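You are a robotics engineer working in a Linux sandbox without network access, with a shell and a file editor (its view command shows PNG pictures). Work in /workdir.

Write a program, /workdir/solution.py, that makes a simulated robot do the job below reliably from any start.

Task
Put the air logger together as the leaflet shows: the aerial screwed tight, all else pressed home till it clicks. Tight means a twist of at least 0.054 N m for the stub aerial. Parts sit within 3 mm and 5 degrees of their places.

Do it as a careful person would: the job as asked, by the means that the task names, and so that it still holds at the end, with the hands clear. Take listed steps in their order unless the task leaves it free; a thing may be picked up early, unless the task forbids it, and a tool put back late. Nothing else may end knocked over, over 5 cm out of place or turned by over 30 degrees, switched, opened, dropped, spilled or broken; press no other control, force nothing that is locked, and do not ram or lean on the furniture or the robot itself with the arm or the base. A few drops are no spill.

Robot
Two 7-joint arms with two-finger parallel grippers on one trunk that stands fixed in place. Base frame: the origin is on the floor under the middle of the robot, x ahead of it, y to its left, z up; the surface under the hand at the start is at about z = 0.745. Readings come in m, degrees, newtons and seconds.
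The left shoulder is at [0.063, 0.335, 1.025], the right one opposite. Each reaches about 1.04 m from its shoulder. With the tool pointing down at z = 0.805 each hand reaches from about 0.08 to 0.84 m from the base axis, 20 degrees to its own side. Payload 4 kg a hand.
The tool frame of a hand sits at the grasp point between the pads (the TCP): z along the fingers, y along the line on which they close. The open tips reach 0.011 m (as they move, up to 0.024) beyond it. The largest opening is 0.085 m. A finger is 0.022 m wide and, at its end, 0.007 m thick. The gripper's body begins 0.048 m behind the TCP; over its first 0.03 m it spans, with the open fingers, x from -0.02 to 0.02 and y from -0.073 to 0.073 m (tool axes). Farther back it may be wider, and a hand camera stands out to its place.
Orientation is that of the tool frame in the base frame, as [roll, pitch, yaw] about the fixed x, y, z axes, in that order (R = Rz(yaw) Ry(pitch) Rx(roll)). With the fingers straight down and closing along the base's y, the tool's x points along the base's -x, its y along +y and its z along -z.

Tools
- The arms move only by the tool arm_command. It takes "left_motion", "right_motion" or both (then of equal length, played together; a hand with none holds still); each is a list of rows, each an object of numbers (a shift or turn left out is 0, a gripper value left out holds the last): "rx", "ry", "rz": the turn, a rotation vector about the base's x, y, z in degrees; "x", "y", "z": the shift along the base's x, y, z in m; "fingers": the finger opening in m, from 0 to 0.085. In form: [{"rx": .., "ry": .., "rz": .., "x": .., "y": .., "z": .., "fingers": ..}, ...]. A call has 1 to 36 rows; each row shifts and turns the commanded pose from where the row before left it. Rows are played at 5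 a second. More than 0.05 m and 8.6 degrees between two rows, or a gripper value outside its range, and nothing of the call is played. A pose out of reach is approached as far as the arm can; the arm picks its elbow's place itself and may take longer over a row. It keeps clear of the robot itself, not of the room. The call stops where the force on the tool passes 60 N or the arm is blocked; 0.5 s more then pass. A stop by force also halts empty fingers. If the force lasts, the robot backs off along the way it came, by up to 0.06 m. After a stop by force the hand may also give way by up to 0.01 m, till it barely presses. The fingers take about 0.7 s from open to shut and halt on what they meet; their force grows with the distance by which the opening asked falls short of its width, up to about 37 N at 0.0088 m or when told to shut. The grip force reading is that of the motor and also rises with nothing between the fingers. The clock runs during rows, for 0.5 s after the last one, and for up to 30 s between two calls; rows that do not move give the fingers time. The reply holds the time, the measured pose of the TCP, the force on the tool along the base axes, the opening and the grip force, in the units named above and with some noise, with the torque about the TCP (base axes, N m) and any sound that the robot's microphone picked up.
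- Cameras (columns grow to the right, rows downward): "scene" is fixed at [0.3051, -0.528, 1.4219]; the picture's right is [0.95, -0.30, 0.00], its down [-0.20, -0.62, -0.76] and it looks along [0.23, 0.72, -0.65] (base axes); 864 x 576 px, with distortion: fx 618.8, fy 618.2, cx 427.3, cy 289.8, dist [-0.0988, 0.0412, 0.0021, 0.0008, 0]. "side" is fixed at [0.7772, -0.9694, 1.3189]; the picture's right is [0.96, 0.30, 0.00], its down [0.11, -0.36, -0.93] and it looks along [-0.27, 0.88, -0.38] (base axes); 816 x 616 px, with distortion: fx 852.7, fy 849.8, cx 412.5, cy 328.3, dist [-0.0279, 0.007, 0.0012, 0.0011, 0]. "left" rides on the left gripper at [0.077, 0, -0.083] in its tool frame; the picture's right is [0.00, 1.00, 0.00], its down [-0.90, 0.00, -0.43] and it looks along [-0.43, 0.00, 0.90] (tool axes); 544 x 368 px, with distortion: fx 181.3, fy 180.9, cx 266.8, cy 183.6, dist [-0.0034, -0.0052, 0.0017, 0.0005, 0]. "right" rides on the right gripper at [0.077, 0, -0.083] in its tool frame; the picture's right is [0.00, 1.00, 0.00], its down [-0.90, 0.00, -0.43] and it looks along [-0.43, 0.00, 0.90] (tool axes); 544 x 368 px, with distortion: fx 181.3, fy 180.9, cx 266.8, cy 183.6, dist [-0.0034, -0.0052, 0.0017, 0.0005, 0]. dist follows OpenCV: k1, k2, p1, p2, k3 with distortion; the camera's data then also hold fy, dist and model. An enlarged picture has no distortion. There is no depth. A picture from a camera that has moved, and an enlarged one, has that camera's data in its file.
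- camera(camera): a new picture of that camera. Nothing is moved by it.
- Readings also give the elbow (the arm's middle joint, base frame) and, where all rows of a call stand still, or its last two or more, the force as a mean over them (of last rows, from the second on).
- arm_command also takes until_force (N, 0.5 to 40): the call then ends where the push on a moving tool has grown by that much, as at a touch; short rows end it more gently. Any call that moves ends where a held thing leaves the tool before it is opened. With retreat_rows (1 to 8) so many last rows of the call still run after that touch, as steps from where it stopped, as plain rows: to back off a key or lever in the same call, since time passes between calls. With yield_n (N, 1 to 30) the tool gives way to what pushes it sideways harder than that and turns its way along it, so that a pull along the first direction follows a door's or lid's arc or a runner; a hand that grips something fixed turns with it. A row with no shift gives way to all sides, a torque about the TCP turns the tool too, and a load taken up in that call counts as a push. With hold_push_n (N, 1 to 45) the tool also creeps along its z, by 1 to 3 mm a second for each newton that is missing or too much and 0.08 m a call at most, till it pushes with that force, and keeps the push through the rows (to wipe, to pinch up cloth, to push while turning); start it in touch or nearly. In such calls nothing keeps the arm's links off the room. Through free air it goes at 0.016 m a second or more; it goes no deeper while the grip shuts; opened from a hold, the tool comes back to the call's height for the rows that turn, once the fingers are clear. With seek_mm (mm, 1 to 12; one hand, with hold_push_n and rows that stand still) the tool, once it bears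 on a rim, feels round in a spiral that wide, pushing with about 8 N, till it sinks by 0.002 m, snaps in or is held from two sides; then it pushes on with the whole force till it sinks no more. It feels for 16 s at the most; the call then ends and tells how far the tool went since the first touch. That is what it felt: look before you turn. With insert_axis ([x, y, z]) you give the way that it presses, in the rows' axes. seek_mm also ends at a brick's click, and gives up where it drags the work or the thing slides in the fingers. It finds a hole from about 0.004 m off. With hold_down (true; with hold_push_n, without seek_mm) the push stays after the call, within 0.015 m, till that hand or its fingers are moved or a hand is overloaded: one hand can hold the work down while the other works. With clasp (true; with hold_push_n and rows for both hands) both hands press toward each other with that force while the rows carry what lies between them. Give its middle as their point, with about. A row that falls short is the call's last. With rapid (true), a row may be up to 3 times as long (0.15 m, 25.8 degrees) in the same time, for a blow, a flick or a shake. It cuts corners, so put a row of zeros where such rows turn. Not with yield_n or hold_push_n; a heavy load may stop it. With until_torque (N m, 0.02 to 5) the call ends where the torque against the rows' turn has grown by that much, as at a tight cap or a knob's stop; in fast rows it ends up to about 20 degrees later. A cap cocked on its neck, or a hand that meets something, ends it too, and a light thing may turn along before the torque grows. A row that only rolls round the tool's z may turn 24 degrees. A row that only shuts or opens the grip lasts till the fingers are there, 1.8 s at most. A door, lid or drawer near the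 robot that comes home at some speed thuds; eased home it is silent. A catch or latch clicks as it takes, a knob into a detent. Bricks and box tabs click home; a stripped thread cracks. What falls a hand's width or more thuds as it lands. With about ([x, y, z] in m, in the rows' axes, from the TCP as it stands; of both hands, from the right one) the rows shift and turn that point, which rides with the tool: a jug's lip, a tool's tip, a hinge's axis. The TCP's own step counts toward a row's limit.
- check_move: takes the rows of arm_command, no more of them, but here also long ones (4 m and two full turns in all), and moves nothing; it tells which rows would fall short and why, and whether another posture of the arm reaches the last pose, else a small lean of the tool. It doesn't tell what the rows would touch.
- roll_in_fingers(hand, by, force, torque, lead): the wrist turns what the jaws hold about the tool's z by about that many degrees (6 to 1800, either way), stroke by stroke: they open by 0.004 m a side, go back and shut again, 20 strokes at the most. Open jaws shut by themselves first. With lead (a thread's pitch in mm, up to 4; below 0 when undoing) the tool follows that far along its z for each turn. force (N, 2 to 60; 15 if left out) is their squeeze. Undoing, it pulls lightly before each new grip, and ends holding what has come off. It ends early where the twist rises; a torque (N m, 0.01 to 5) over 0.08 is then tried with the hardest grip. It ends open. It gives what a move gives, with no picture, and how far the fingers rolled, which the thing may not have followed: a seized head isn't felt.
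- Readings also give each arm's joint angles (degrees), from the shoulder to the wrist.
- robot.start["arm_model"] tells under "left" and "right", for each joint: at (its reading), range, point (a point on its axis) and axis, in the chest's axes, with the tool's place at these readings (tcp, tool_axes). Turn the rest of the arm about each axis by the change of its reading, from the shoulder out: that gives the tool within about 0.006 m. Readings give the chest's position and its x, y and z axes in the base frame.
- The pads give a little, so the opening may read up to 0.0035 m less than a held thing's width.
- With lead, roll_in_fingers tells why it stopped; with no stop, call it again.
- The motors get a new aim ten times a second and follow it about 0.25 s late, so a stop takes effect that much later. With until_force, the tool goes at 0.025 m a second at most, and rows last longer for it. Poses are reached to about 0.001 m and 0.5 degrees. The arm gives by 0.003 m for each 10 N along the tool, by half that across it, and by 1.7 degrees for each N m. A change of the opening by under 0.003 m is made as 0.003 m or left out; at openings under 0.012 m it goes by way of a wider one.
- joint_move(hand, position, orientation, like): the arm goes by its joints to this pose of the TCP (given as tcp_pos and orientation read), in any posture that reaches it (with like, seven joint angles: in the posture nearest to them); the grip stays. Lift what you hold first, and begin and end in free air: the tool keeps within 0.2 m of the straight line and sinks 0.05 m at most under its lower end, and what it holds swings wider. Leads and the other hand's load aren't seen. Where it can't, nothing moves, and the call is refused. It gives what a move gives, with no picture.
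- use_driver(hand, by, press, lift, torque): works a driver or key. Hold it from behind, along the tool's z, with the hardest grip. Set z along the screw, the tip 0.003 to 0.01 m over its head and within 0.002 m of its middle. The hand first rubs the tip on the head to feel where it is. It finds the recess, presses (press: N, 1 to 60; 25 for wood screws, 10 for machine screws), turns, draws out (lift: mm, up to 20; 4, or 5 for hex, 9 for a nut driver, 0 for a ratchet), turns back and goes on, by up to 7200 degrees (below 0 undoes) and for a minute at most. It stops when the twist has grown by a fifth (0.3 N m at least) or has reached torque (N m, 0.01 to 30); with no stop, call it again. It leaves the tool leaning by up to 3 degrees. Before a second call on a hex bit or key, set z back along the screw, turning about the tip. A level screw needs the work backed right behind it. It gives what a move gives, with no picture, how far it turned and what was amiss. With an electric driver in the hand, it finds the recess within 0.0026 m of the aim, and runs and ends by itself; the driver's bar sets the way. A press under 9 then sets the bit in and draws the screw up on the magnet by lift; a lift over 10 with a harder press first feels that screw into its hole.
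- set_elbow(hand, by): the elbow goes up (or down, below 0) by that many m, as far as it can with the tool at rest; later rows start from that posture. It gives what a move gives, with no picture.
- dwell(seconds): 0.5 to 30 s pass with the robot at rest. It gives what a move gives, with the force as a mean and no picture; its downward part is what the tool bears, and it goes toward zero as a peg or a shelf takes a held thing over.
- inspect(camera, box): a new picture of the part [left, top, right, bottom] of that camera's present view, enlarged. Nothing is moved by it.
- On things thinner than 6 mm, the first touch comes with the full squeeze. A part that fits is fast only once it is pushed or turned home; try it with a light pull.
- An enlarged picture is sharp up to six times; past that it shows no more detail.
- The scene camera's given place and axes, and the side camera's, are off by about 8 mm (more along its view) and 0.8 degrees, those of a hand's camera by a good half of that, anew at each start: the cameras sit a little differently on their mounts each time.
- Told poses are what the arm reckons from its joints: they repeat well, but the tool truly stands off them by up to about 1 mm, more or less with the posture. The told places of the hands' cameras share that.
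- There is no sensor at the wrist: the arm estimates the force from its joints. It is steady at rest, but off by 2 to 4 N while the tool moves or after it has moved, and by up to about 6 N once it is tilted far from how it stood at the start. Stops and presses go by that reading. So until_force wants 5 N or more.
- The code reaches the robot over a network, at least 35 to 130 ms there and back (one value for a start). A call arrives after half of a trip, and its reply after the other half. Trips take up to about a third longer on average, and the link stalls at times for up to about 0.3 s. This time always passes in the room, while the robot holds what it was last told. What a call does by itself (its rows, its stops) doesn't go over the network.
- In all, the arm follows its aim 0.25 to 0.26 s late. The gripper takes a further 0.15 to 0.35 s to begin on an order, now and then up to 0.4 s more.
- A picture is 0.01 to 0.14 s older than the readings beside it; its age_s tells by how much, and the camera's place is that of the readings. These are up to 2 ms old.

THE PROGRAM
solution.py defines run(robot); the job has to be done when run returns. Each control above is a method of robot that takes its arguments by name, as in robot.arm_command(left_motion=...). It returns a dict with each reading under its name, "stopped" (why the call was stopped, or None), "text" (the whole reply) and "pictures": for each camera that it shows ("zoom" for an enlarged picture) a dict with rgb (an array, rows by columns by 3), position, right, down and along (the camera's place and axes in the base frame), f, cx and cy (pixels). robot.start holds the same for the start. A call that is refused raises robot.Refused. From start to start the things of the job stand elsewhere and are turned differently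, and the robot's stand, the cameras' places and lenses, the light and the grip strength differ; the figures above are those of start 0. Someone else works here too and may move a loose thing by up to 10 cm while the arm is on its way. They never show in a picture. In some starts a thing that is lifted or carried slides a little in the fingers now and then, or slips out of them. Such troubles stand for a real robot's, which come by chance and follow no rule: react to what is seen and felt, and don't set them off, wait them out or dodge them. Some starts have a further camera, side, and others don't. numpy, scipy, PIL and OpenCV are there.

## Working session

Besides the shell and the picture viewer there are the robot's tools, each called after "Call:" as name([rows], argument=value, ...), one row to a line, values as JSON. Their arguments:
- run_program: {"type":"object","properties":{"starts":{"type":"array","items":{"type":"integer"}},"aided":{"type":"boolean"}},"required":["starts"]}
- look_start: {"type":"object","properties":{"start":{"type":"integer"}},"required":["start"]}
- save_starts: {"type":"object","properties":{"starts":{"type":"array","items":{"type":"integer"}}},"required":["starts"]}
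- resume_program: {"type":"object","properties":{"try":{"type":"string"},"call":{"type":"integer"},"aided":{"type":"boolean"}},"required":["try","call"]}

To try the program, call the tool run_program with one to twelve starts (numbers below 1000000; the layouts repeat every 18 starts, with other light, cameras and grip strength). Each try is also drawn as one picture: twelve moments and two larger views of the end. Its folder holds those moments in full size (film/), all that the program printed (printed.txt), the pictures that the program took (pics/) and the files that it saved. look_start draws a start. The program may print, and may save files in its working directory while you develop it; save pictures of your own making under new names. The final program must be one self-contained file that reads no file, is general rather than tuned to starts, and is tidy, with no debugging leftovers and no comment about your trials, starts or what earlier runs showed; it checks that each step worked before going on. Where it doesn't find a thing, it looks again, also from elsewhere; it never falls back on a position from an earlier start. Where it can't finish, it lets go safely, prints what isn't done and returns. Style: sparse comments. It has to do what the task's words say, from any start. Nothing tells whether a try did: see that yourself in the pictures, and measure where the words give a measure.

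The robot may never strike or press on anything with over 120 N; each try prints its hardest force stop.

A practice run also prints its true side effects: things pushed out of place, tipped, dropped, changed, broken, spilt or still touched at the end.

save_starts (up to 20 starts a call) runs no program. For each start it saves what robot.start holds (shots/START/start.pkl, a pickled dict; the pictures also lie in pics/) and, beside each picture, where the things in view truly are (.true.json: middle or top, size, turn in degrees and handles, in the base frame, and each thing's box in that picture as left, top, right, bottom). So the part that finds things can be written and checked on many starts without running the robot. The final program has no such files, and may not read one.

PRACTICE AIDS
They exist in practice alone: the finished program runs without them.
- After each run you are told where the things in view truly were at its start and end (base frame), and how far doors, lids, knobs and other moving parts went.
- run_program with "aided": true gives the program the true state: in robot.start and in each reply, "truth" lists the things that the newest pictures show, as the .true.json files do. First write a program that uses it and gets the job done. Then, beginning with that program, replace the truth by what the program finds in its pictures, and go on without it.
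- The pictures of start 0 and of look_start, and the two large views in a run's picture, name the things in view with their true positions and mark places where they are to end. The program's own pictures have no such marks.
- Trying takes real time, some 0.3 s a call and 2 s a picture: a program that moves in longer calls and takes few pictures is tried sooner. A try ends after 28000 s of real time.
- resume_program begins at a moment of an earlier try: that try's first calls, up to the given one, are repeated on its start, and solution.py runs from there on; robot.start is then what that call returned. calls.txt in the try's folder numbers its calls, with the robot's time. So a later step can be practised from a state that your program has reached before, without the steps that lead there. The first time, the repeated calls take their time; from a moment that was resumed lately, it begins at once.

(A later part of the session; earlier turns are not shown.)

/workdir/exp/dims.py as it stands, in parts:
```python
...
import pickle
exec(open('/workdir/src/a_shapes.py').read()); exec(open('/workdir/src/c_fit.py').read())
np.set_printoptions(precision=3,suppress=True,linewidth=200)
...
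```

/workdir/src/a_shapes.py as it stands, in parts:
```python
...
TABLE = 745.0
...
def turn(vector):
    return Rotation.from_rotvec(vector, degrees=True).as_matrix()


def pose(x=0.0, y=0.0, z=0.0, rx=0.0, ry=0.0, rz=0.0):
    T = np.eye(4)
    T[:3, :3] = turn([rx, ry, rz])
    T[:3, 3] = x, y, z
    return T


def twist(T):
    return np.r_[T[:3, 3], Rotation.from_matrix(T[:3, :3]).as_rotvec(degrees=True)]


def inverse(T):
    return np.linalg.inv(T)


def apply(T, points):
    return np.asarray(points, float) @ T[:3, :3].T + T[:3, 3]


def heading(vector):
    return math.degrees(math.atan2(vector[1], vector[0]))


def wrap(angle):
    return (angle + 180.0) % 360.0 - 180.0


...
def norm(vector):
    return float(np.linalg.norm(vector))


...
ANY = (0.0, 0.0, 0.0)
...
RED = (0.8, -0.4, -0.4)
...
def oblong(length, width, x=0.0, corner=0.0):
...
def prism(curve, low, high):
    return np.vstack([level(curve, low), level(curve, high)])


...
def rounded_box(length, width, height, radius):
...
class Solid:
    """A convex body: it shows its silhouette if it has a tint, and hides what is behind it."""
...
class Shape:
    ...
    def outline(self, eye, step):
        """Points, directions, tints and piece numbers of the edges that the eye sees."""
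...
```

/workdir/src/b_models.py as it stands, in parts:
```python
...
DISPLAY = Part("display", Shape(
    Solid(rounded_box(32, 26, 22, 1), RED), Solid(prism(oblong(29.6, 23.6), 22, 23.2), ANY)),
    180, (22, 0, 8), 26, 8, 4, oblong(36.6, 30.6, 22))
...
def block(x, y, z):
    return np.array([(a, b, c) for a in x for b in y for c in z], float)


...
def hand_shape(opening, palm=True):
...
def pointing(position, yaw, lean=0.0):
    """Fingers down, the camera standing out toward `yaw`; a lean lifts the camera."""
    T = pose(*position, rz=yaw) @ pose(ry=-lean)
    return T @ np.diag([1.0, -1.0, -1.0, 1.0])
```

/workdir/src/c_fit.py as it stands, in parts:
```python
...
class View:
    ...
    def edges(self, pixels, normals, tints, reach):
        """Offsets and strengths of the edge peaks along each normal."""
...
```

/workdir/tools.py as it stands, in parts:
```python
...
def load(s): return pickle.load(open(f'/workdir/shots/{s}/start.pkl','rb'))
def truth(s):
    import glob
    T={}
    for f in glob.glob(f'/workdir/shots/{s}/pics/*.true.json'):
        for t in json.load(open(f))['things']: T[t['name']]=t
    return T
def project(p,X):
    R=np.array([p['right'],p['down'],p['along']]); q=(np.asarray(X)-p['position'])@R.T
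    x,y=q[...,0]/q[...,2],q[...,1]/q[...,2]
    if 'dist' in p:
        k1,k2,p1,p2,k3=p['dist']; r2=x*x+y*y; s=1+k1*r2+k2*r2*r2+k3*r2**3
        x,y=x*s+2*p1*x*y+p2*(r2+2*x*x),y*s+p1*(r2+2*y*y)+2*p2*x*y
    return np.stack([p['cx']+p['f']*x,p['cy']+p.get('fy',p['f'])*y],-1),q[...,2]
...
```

View /workdir/pics/m.png

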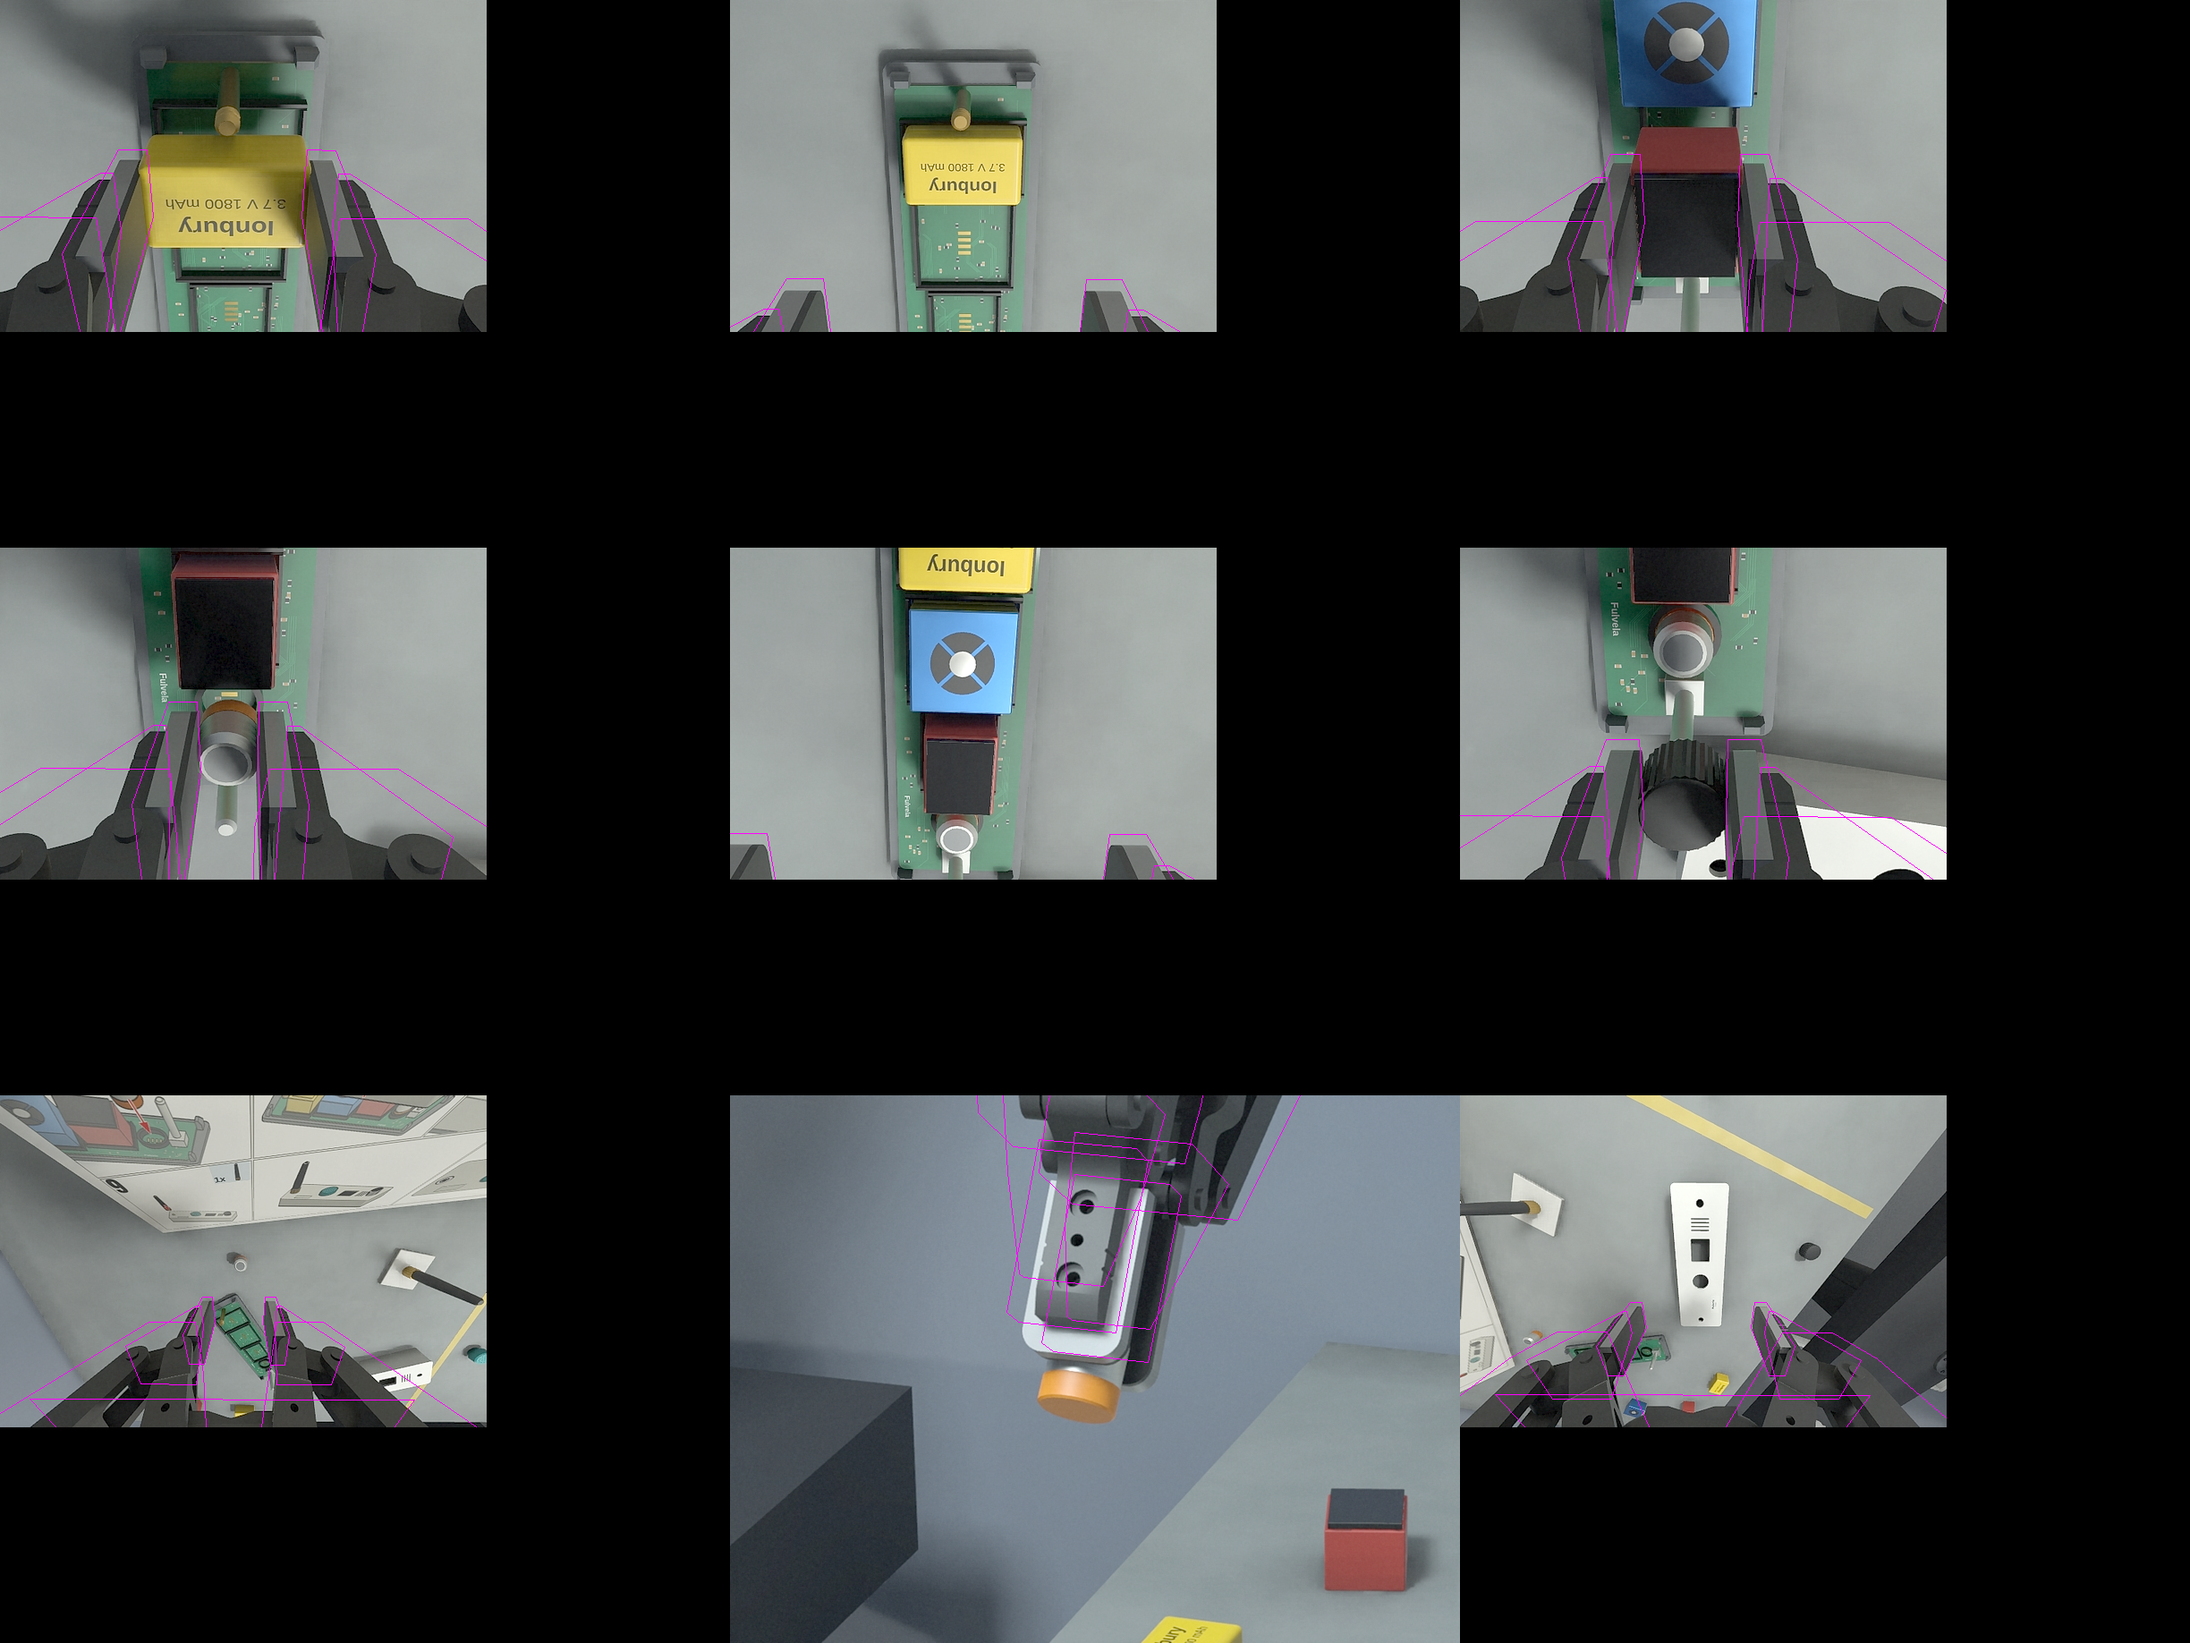

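```bash
cd /workdir && python - <<'EOF'
s=open('src/a_shapes.py').read()
s=s.replace("    return Rotation.from_rotvec(vector, degrees=True).as_matrix()","    return cv2.Rodrigues(np.radians(np.asarray(vector, float)))[0]")
s=s.replace('''def twist(T):''','''def placed(position, rotation):
    """A pose from the robot's own units."""
    T = pose(*1000 * np.array(position))
    T[:3, :3] = rotation.as_matrix()
    return T


def twist(T):''')
open('src/a_shapes.py','w').write(s)
s=open('src/b_models.py').read()
s=s.replace("Solid(rounded_box(32, 26, 22, 1), RED), Solid(prism(oblong(29.6, 23.6), 22, 23.2), ANY)","Solid(rounded_box(32, 26, 21.3, 1), RED), Solid(prism(oblong(29.6, 23.6), 21.3, 23.2), ANY)")
open('src/b_models.py','w').write(s)
EOF
cat > src/d_arm.py <<'EOF'
# ---------------------------------------------------------------- one arm

class Trouble(Exception):
    """A step went wrong and may be tried again."""


class Slipped(Trouble):
    pass


def camera_pose(picture):
    axes = np.array([picture["right"], picture["down"], picture["along"]]).T
    return placed(picture["position"], Rotation.from_matrix(axes))


class Arm:
    LINK_RADIUS = 50.0
    LEAST_BEND = 25.0
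    SWINGS = (20, 35, 5, 50, -10, 65)

    def __init__(self, robot, hand):
        self.robot, self.hand, self.side = robot, hand, 1 if hand == "left" else -1
        start, model = robot.start, robot.start["arm_model"][hand]
        chest = placed(start["chest position"], Rotation.from_matrix(np.array(start["chest axes"]).T))
        self.zero, self.range = np.array(model["at"]), np.array(model["range"])
        self.points = apply(chest, 1000 * np.array(model["point"]))
        self.axes = np.array(model["axis"]) @ chest[:3, :3].T
        self.home = chest @ placed(model["tcp"], Rotation.from_matrix(np.array(model["tool_axes"]).T))
        self.shoulder, self.wrist = self.points[1], apply(inverse(self.home), self.points[5])
        self.stretch = norm(self.chain([0, 0, 0, self.LEAST_BEND, 0, 0, 0])[1][5] - self.shoulder)
        self.read(start)
        self.aim = self.tool
        self.lens = start["pictures"][hand]
        self.mount = inverse(self.tool) @ camera_pose(self.lens)
        self.correction, self.calibrated_on = np.eye(4), None
        self.load, self.heard = None, ""

    def read(self, reply):
        angles = Rotation.from_euler("xyz", reply[self.hand + "_orientation"], degrees=True)
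        self.tool = placed(reply[self.hand + "_tcp_pos"], angles)
        self.joints = np.array(reply[self.hand + "_joint angles"])
        self.opening = 1000 * reply[self.hand + "_opening"]

    def call(self, control, **arguments):
        """Returns why the call stopped early, if it did."""
        try:
            reply = getattr(self.robot, control)(**arguments)
        except self.robot.Refused as refusal:
            raise Trouble(f"the robot refused a move ({refusal})") from None
        self.read(reply)
        self.heard += " " + str(reply.get("heard") or "")
        if reply["stopped"]:
            self.aim = self.tool
            if "left the tool" in reply["stopped"]:
                self.load = None
                raise Slipped("it slipped out of the fingers")
        return reply["stopped"]

    def play(self, rows, **options):
        for first in range(0, len(rows), 36):
            stopped = self.call("arm_command", **{self.hand + "_motion": rows[first:first + 36]},
                                **options)
            if stopped:
                return stopped
        return None

    def move(self, goal, step=25.0, opening=None, rest=1, **options):
        """Goes straight to a pose; returns why it stopped early, if it did."""
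        shift = goal[:3, 3] - self.aim[:3, 3]
        spin = twist(goal @ inverse(self.aim))[3:]
        count = max(1, math.ceil(norm(shift) / step), math.ceil(norm(spin) / 7))
        row = dict(zip(("x", "y", "z", "rx", "ry", "rz"), (np.r_[shift / 1000, spin] / count).tolist()))
        if opening is not None:
            row["fingers"] = min(opening, 85) / 1000
        self.aim = goal
        return self.play([row] * count + [{}] * rest, **options)

    def go(self, goal, **options):
        if self.move(goal, **options):
            raise Trouble("the hand met something")

    def fingers(self, opening):
        self.play([{"fingers": min(opening, 85) / 1000}])

    # ---- postures

    def chain(self, joints):
        """The tool's pose and each joint's point and axis."""
        T, points, axes = np.eye(4), [], []
        for point, axis, angle in zip(self.points, self.axes, np.asarray(joints) - self.zero):
            points.append(apply(T, point))
            axes.append(T[:3, :3] @ axis)
            link = pose(0, 0, 0, *axis * angle)
            link[:3, 3] = point - link[:3, :3] @ point
            T = T @ link
        return T @ self.home, np.array(points), np.array(axes)

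    def solve(self, goal, swing):
        """Joint angles for a pose, with the elbow swung out of its upright plane."""
        outward = heading(apply(goal, self.wrist) - self.shoulder)
        joints = np.array([-outward, 35, swing, 90, 0, 55, wrap(outward - heading(goal[:, 0]))])
        for _ in range(40):
            T, points, axes = self.chain(joints)
            error = np.r_[goal[:3, 3] - T[:3, 3], 5 * twist(goal @ inverse(T))[3:]]
            if norm(error) < 0.2:
                return wrap(joints)
            slopes = np.c_[np.radians(np.cross(axes, T[:3, 3] - points)), 5 * axes].T
            slopes[:, 2] = 0
            step = np.linalg.solve(slopes.T @ slopes + 0.01 * np.eye(7), slopes.T @ error)
            joints = joints + step * min(1.0, 15 / abs(step).max())
        return None

    def postures(self, goal, now, play):
        """Postures for a pose that keep the shoulder's winding and leave the joints some play."""
        for swing in self.SWINGS:
            joints = self.solve(goal, self.side * swing)
            if joints is None:
                continue
            mirrored = wrap(joints * [1, -1, 1, 1, 1, 1, 1] + [180, 0, 180, 0, 0, 0, 0])
            for option in (joints, mirrored):
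                spare = np.minimum(option - self.range[:, 0], self.range[:, 1] - option)
                change = option - now
                if spare[:6].min() > 6 and spare[6] > play and abs(change[0] + change[2]) < 150 \
                        and max(abs(change[0]), abs(change[2])) < 150:
                    yield option

    def short_by(self, T):
        return norm(apply(T, self.wrist) - self.shoulder) - self.stretch

    def drawn_in(self, T):
        """The nearest pose at that height that is in reach."""
        outward = np.r_[T[:2, 3] - self.shoulder[:2], 0]
        while self.short_by(T) > 0:
            T = pose(*-3 * outward / norm(outward)) @ T
        return T

    def bulk(self, T):
        """Corner points of the hand and its load."""
        points = hand_shape(round(self.opening)).points
        if self.load:
            points = np.vstack([points, apply(self.load[1], self.load[0].points)])
        return apply(T, points)

    def overstep(self, start, end, room):
        """How far a move by joints leaves the free room."""
        worst, lowest = [], []
        for share in np.linspace(0, 1, 15):
            T, points, _ = self.chain(start + share * (end - start))
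            links = abs(points[2:, 1]).max() + self.LINK_RADIUS - room.side
            worst.append(max(room.overstep(self.bulk(T)), links, 0.0))
            lowest.append(self.bulk(T)[:, 2].min())
        sinks = min(room.top, lowest[0], lowest[-1]) - min(lowest)
        return max(max(worst) - worst[0], worst[-1], sinks)

    def travel(self, goal, room, play=12):
        """Goes by joints, by way of the room's middle if the direct way swings too wide."""
        goal, routes = self.drawn_in(goal), []
        leaving, arriving = (self.drawn_in(room.inward(T)) for T in (self.tool, goal))
        for stops in ([goal], [leaving, goal], [arriving, goal], [leaving, arriving, goal]):
            legs, now = [], self.joints
            for T in stops:
                best = None
                for joints in self.postures(T, now, play if T is goal else 3):
                    over = self.overstep(now, joints, room)
                    if best is None or over < best[0] - 2:
                        best = over, T, joints
                    if over < 1:
                        break
                if best is None:
                    break
                legs.append(best)
                now = best[2]
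            else:
                routes.append((max(leg[0] for leg in legs) + 2 * len(legs), legs))
                if routes[-1][0] < 1 + 2 * len(legs):
                    break
        if not routes:
            raise Trouble("no posture reaches there")
        for _, T, joints in min(routes, key=lambda route: route[0])[1]:
            angles = Rotation.from_matrix(T[:3, :3]).as_euler("xyz", degrees=True)
            if self.call("joint_move", hand=self.hand, position=(T[:3, 3] / 1000).tolist(),
                         orientation=angles.tolist(), like=joints.tolist()):
                raise Trouble("the arm met something")
            self.aim = T

    # ---- the hand's camera

    def look(self, points=None, others=()):
        """An enlarged picture that holds these points, or the whole view."""
        height, width = self.lens["rgb"].shape[:2]
        size = np.array([width, height])
        middle, share = size / 2, 1.0
        if points is not None:
            local = apply(inverse(self.tool @ self.mount @ self.correction), points)
            pixels = local[:, :2] / np.maximum(local[:, 2:], 10) * self.lens["f"]
            pixels = np.clip(pixels + [self.lens["cx"], self.lens["cy"]], 0, size)
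            middle = (pixels.min(axis=0) + pixels.max(axis=0)) / 2
            share = np.clip((np.ptp(pixels, axis=0) / size).max(), 1 / 5.9, 1.0)
        half = size * share / 2
        middle = np.clip(middle, half, size - half)
        box = np.r_[middle - half, middle + half].round().astype(int).tolist()
        picture = self.robot.inspect(camera=self.hand, box=box)["pictures"]["zoom"]
        hand = hand_shape(round(self.opening), palm=False), self.tool
        return View(picture, camera_pose(picture) @ self.correction, [hand, *others])


@dataclass
class Room:
    """The space that is taken to be free: over the things, and little farther out than they are."""
    side: float = 465.0
    far: float = 560.0
    top: float = TABLE + 95

    def overstep(self, points):
        ahead = points[:, 0] - 0.6 * (points[:, 2] - TABLE)
        return max(abs(points[:, 1]).max() - self.side, ahead.max() - self.far)

    def inward(self, T):
        x, y, z = T[:3, 3]
        limit = self.side - 150
        return pose(min(x, self.far - 40) - x, np.clip(y, -limit, limit) - y,
                    max(z, TABLE + 190) - z) @ T


EOF
cat > dev.py <<'EOF'

# ================================================================ DEV
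import pickle as _pk, time as _time, sys as _sys, traceback as _tb
np.set_printoptions(precision=2,suppress=True,linewidth=220)
class Dev:
    log=[]; truth={}; n=0; last={}
class Proxy:
    def __init__(s,r):
        s._r=r; s.start=r.start; s.Refused=r.Refused; s._note(r.start)
    def _note(s,r):
        for k,v in r.items():
            if k not in('pictures','text'): Dev.last[k]=v
        for x in r.get('truth') or []: Dev.truth[x['name']]=x
    def __getattr__(s,k):
        f=getattr(s._r,k)
        def g(**a):
            who=[x.name for x in _tb.extract_stack()[:-1] if x.name not in('g','call','play','move','go','run','_run','<module>','<genexpr>','<listcomp>','wrapped','__call__')][-3:]
            try: r=f(**a)
            except s.Refused as e:
                print('REFUSED',k,e); raise
            s._note(r); Dev.n+=1
            if k=='inspect':
                p=dict(r['pictures']['zoom']); p['rgb']=cv2.imencode('.jpg',p['rgb'][...,::-1],[cv2.IMWRITE_JPEG_QUALITY,97,cv2.IMWRITE_JPEG_SAMPLING_FACTOR,cv2.IMWRITE_JPEG_SAMPLING_FACTOR_444])[1]
                Dev.log.append(dict(n=Dev.n,who=who,pic=p,hand=a['camera'],read={k:v for k,v in Dev.last.items() if k.startswith(a['camera'])},truth=dict(Dev.truth),fits=[]))
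            else:
                h=a.get('hand') or [x for x in('left','right') if x+'_motion' in a][0] if k!='dwell' else 'left'
                opt={k:v for k,v in a.items() if k not in('hand','position','orientation','like') and not k.endswith('_motion')}
                ex={k:v for k,v in r.items() if v and not k.startswith(('left_','right_','chest','stopped')) and k not in('pictures','text','truth','clock')}
                print(f"  [{Dev.n}] {r['clock']:.0f}s {'/'.join(who[-2:])} {h[0]} {np.array(r[h+'_tcp_pos'])*1000} {r[h+'_orientation']} o={r[h+'_opening']*1000:.1f} F={r[h+'_force']}",opt or '',
                      ('q=%s'%np.round(r[h+'_joint angles']).astype(int)+(' LIKE %s'%np.round(a['like']) if abs(np.array(a['like'])-r[h+'_joint angles']).max()>8 else '')) if k=='joint_move' else '',('STOP '+r['stopped'][:110]) if r['stopped'] else '',ex or '')
            return r
        return g
_View=View
class View(_View):
    def __init__(s,*a,**k):
        _View.__init__(s,*a,**k); s.entry=Dev.log[-1] if Dev.log else None
        if s.entry is not None: s.entry['camera']=s.camera
_refine=refine
def refine(shape,views,T,*a,**k):
    f=_refine(shape,views,T,*a,**k)
    for v in views:
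        if getattr(v,'entry',None) is None: continue
        P,n,t,_=v.outline(shape,f.T)
        if len(P):
            uv=v.project(P)[0]; o,st=v.edges(uv,n,t,3)
            v.entry['fits'].append(dict(uv=uv.astype(np.float16),hit=((abs(o)<1.2)&(st>1.5*v.floor)).any(1),score=f.score,T=f.T,T0=T,size=tuple(shape.high-shape.low)))
    return f
_run=run
def run(robot):
    t=_time.time(); c=_time.process_time()
    try: _run(Proxy(robot))
    except BaseException: _tb.print_exc(file=_sys.stdout)
    print('real',round(_time.time()-t),'cpu',round(_time.process_time()-c),'pictures',len(Dev.log))
    _pk.dump(Dev.log,open('log.pkl','wb'))
EOF
cat > build.py <<'EOF'
import sys,glob
parts=sorted(glob.glob('/workdir/src/[a-z]_*.py'))
src=''.join(open(p).read().rstrip('\n')+'\n\n\n' for p in parts).rstrip('\n')+'\n'
for a in sys.argv[1:]:
    if a.endswith('.py'): src+='\n'+open(a).read()
if 'final' not in sys.argv: src+=open('/workdir/dev.py').read()
open('/workdir/solution.py','w').write(src); compile(src,'solution.py','exec'); print(len(src.splitlines()),'lines')
EOF
cat > exp/collect.py <<'EOF'
def run(robot):
    L,R=Arm(robot,'left'),Arm(robot,'right'); room=Room()
    R.travel(pointing((240,-395,1060),0),room)
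    for x,y in ((380,250),(570,250),(570,0),(380,0)):
        L.travel(pointing((x,y,1040),0),room)
        L.look(); Dev.log[-1]['tag']='wide'
        if (x,y) in((380,250),(570,0)):
            for n,t in list(Dev.truth.items()):
                c=np.array(t['centre'])*1000
                if n in NAMES and abs(c[1]-y)<200 and -260<c[0]-x-77<130:
                    r=max(t['size'])*500+20
                    L.look(c+block((-r,r),(-r,r),[0])); Dev.log[-1]['tag']=n
NAMES=['logger base','battery pack','dust sensor','display module','gas sensor','logger cover','inlet cap','menu knob','stub aerial']
EOF
cat > exp/t5.py <<'EOF'
import sys; sys.path.insert(0,'/workdir')
from tools import *
for f in 'a_shapes b_models c_fit d_arm'.split(): exec(open(f'/workdir/src/{f}.py').read())
np.set_printoptions(precision=1,suppress=True,linewidth=200)
class Fake:
    Refused=KeyError
for i in range(18):
    r=Fake(); r.start=load(i); out=[]
    for h,goal in (('right',(240,-395,1060)),('left',(380,250,1040))):
        a=Arm(r,h)
        def call(c,**k):
            q=np.array(k['like']); out.append((h[0],round(a.overstep(a.joints,q,Room())),q.round().astype(int).tolist())); a.joints=q; a.tool=a.chain(q)[0]
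        a.call=call; a.travel(pointing(goal,0),Room())
    print(i,out)
print(a.stretch,a.wrist,twist(a.mount))
EOF
time python exp/t5.py
```

```text
0 [('r', 3, [-50, -17, -20, 117, -6, 80, 32]), ('l', 0, [32, 4, 20, 104, -1, 72, -12])]
1 [('r', 3, [-50, -17, -20, 117, -6, 80, 32]), ('l', 0, [-148, -4, -160, 104, -1, 72, -12])]
2 [('r', 5, [-28, -16, -5, 117, -1, 79, 23]), ('l', 0, [32, 4, 20, 104, -1, 72, -12])]
3 [('r', 3, [-50, -17, -20, 117, -6, 80, 32]), ('l', 0, [32, 4, 20, 104, -1, 72, -12])]
4 [('r', 3, [-50, -17, -20, 117, -6, 80, 32]), ('l', 0, [32, 4, 20, 104, -1, 72, -12])]
5 [('r', 3, [-50, -17, -20, 117, -6, 80, 32]), ('l', 0, [-148, -4, -160, 104, -1, 72, -12])]
6 [('r', 3, [-50, -17, -20, 117, -6, 80, 32]), ('l', 0, [32, 4, 20, 104, -1, 72, -12])]
7 [('r', 3, [-28, -16, -5, 117, -1, 79, 23]), ('l', 0, [32, 4, 20, 104, -1, 72, -12])]
8 [('r', 3, [-50, -17, -20, 117, -6, 80, 32]), ('l', 0, [32, 4, 20, 104, -1, 72, -12])]
9 [('r', 3, [-50, -17, -20, 117, -6, 80, 32]), ('l', 0, [32, 4, 20, 104, -1, 72, -12])]
10 [('r', 3, [-50, -17, -20, 117, -6, 80, 32]), ('l', 0, [-148, -4, -160, 104, -1, 72, -12])]
11 [('r', 5, [-28, -16, -5, 117, -1, 79, 23]), ('l', 0, [32, 4, 20, 104, -1, 72, -12])]
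12 [('r', 3, [-50, -17, -20, 117, -6, 80, 32]), ('l', 0, [32, 4, 20, 104, -1, 72, -12])]
13 [('r', 3, [-50, -17, -20, 117, -6, 80, 32]), ('l', 0, [32, 4, 20, 104, -1, 72, -12])]
14 [('r', 3, [-50, -17, -20, 117, -6, 80, 32]), ('l', 0, [32, 4, 20, 104, -1, 72, -12])]
15 [('r', 0, [-27, -19, -20, 117, -7, 81, 9]), ('r', 3, [-50, -17, -20, 117, -6, 80, 32]), ('l', 0, [-148, -4, -160, 104, -1, 72, -12])]
16 [('r', 4, [-50, -17, -20, 117, -6, 80, 32]), ('l', 0, [32, 4, 20, 104, -1, 72, -12])]
17 [('r', 3, [-50, -17, -20, 117, -6, 80, 32]), ('l', 0, [32, 4, 20, 104, -1, 72, -12])]
718.076959166935 [   0.1    0.2 -309.5] [ 77.1   0.1 -83.8 -20.  -20.   88.3]
real	0m6.363s
user	0m6.136s
sys	0m0.161s
```

```bash
cd /workdir && sed -i 's/-395/-390/' exp/collect.py && python build.py exp/collect.py
```

```text
775 lines
```

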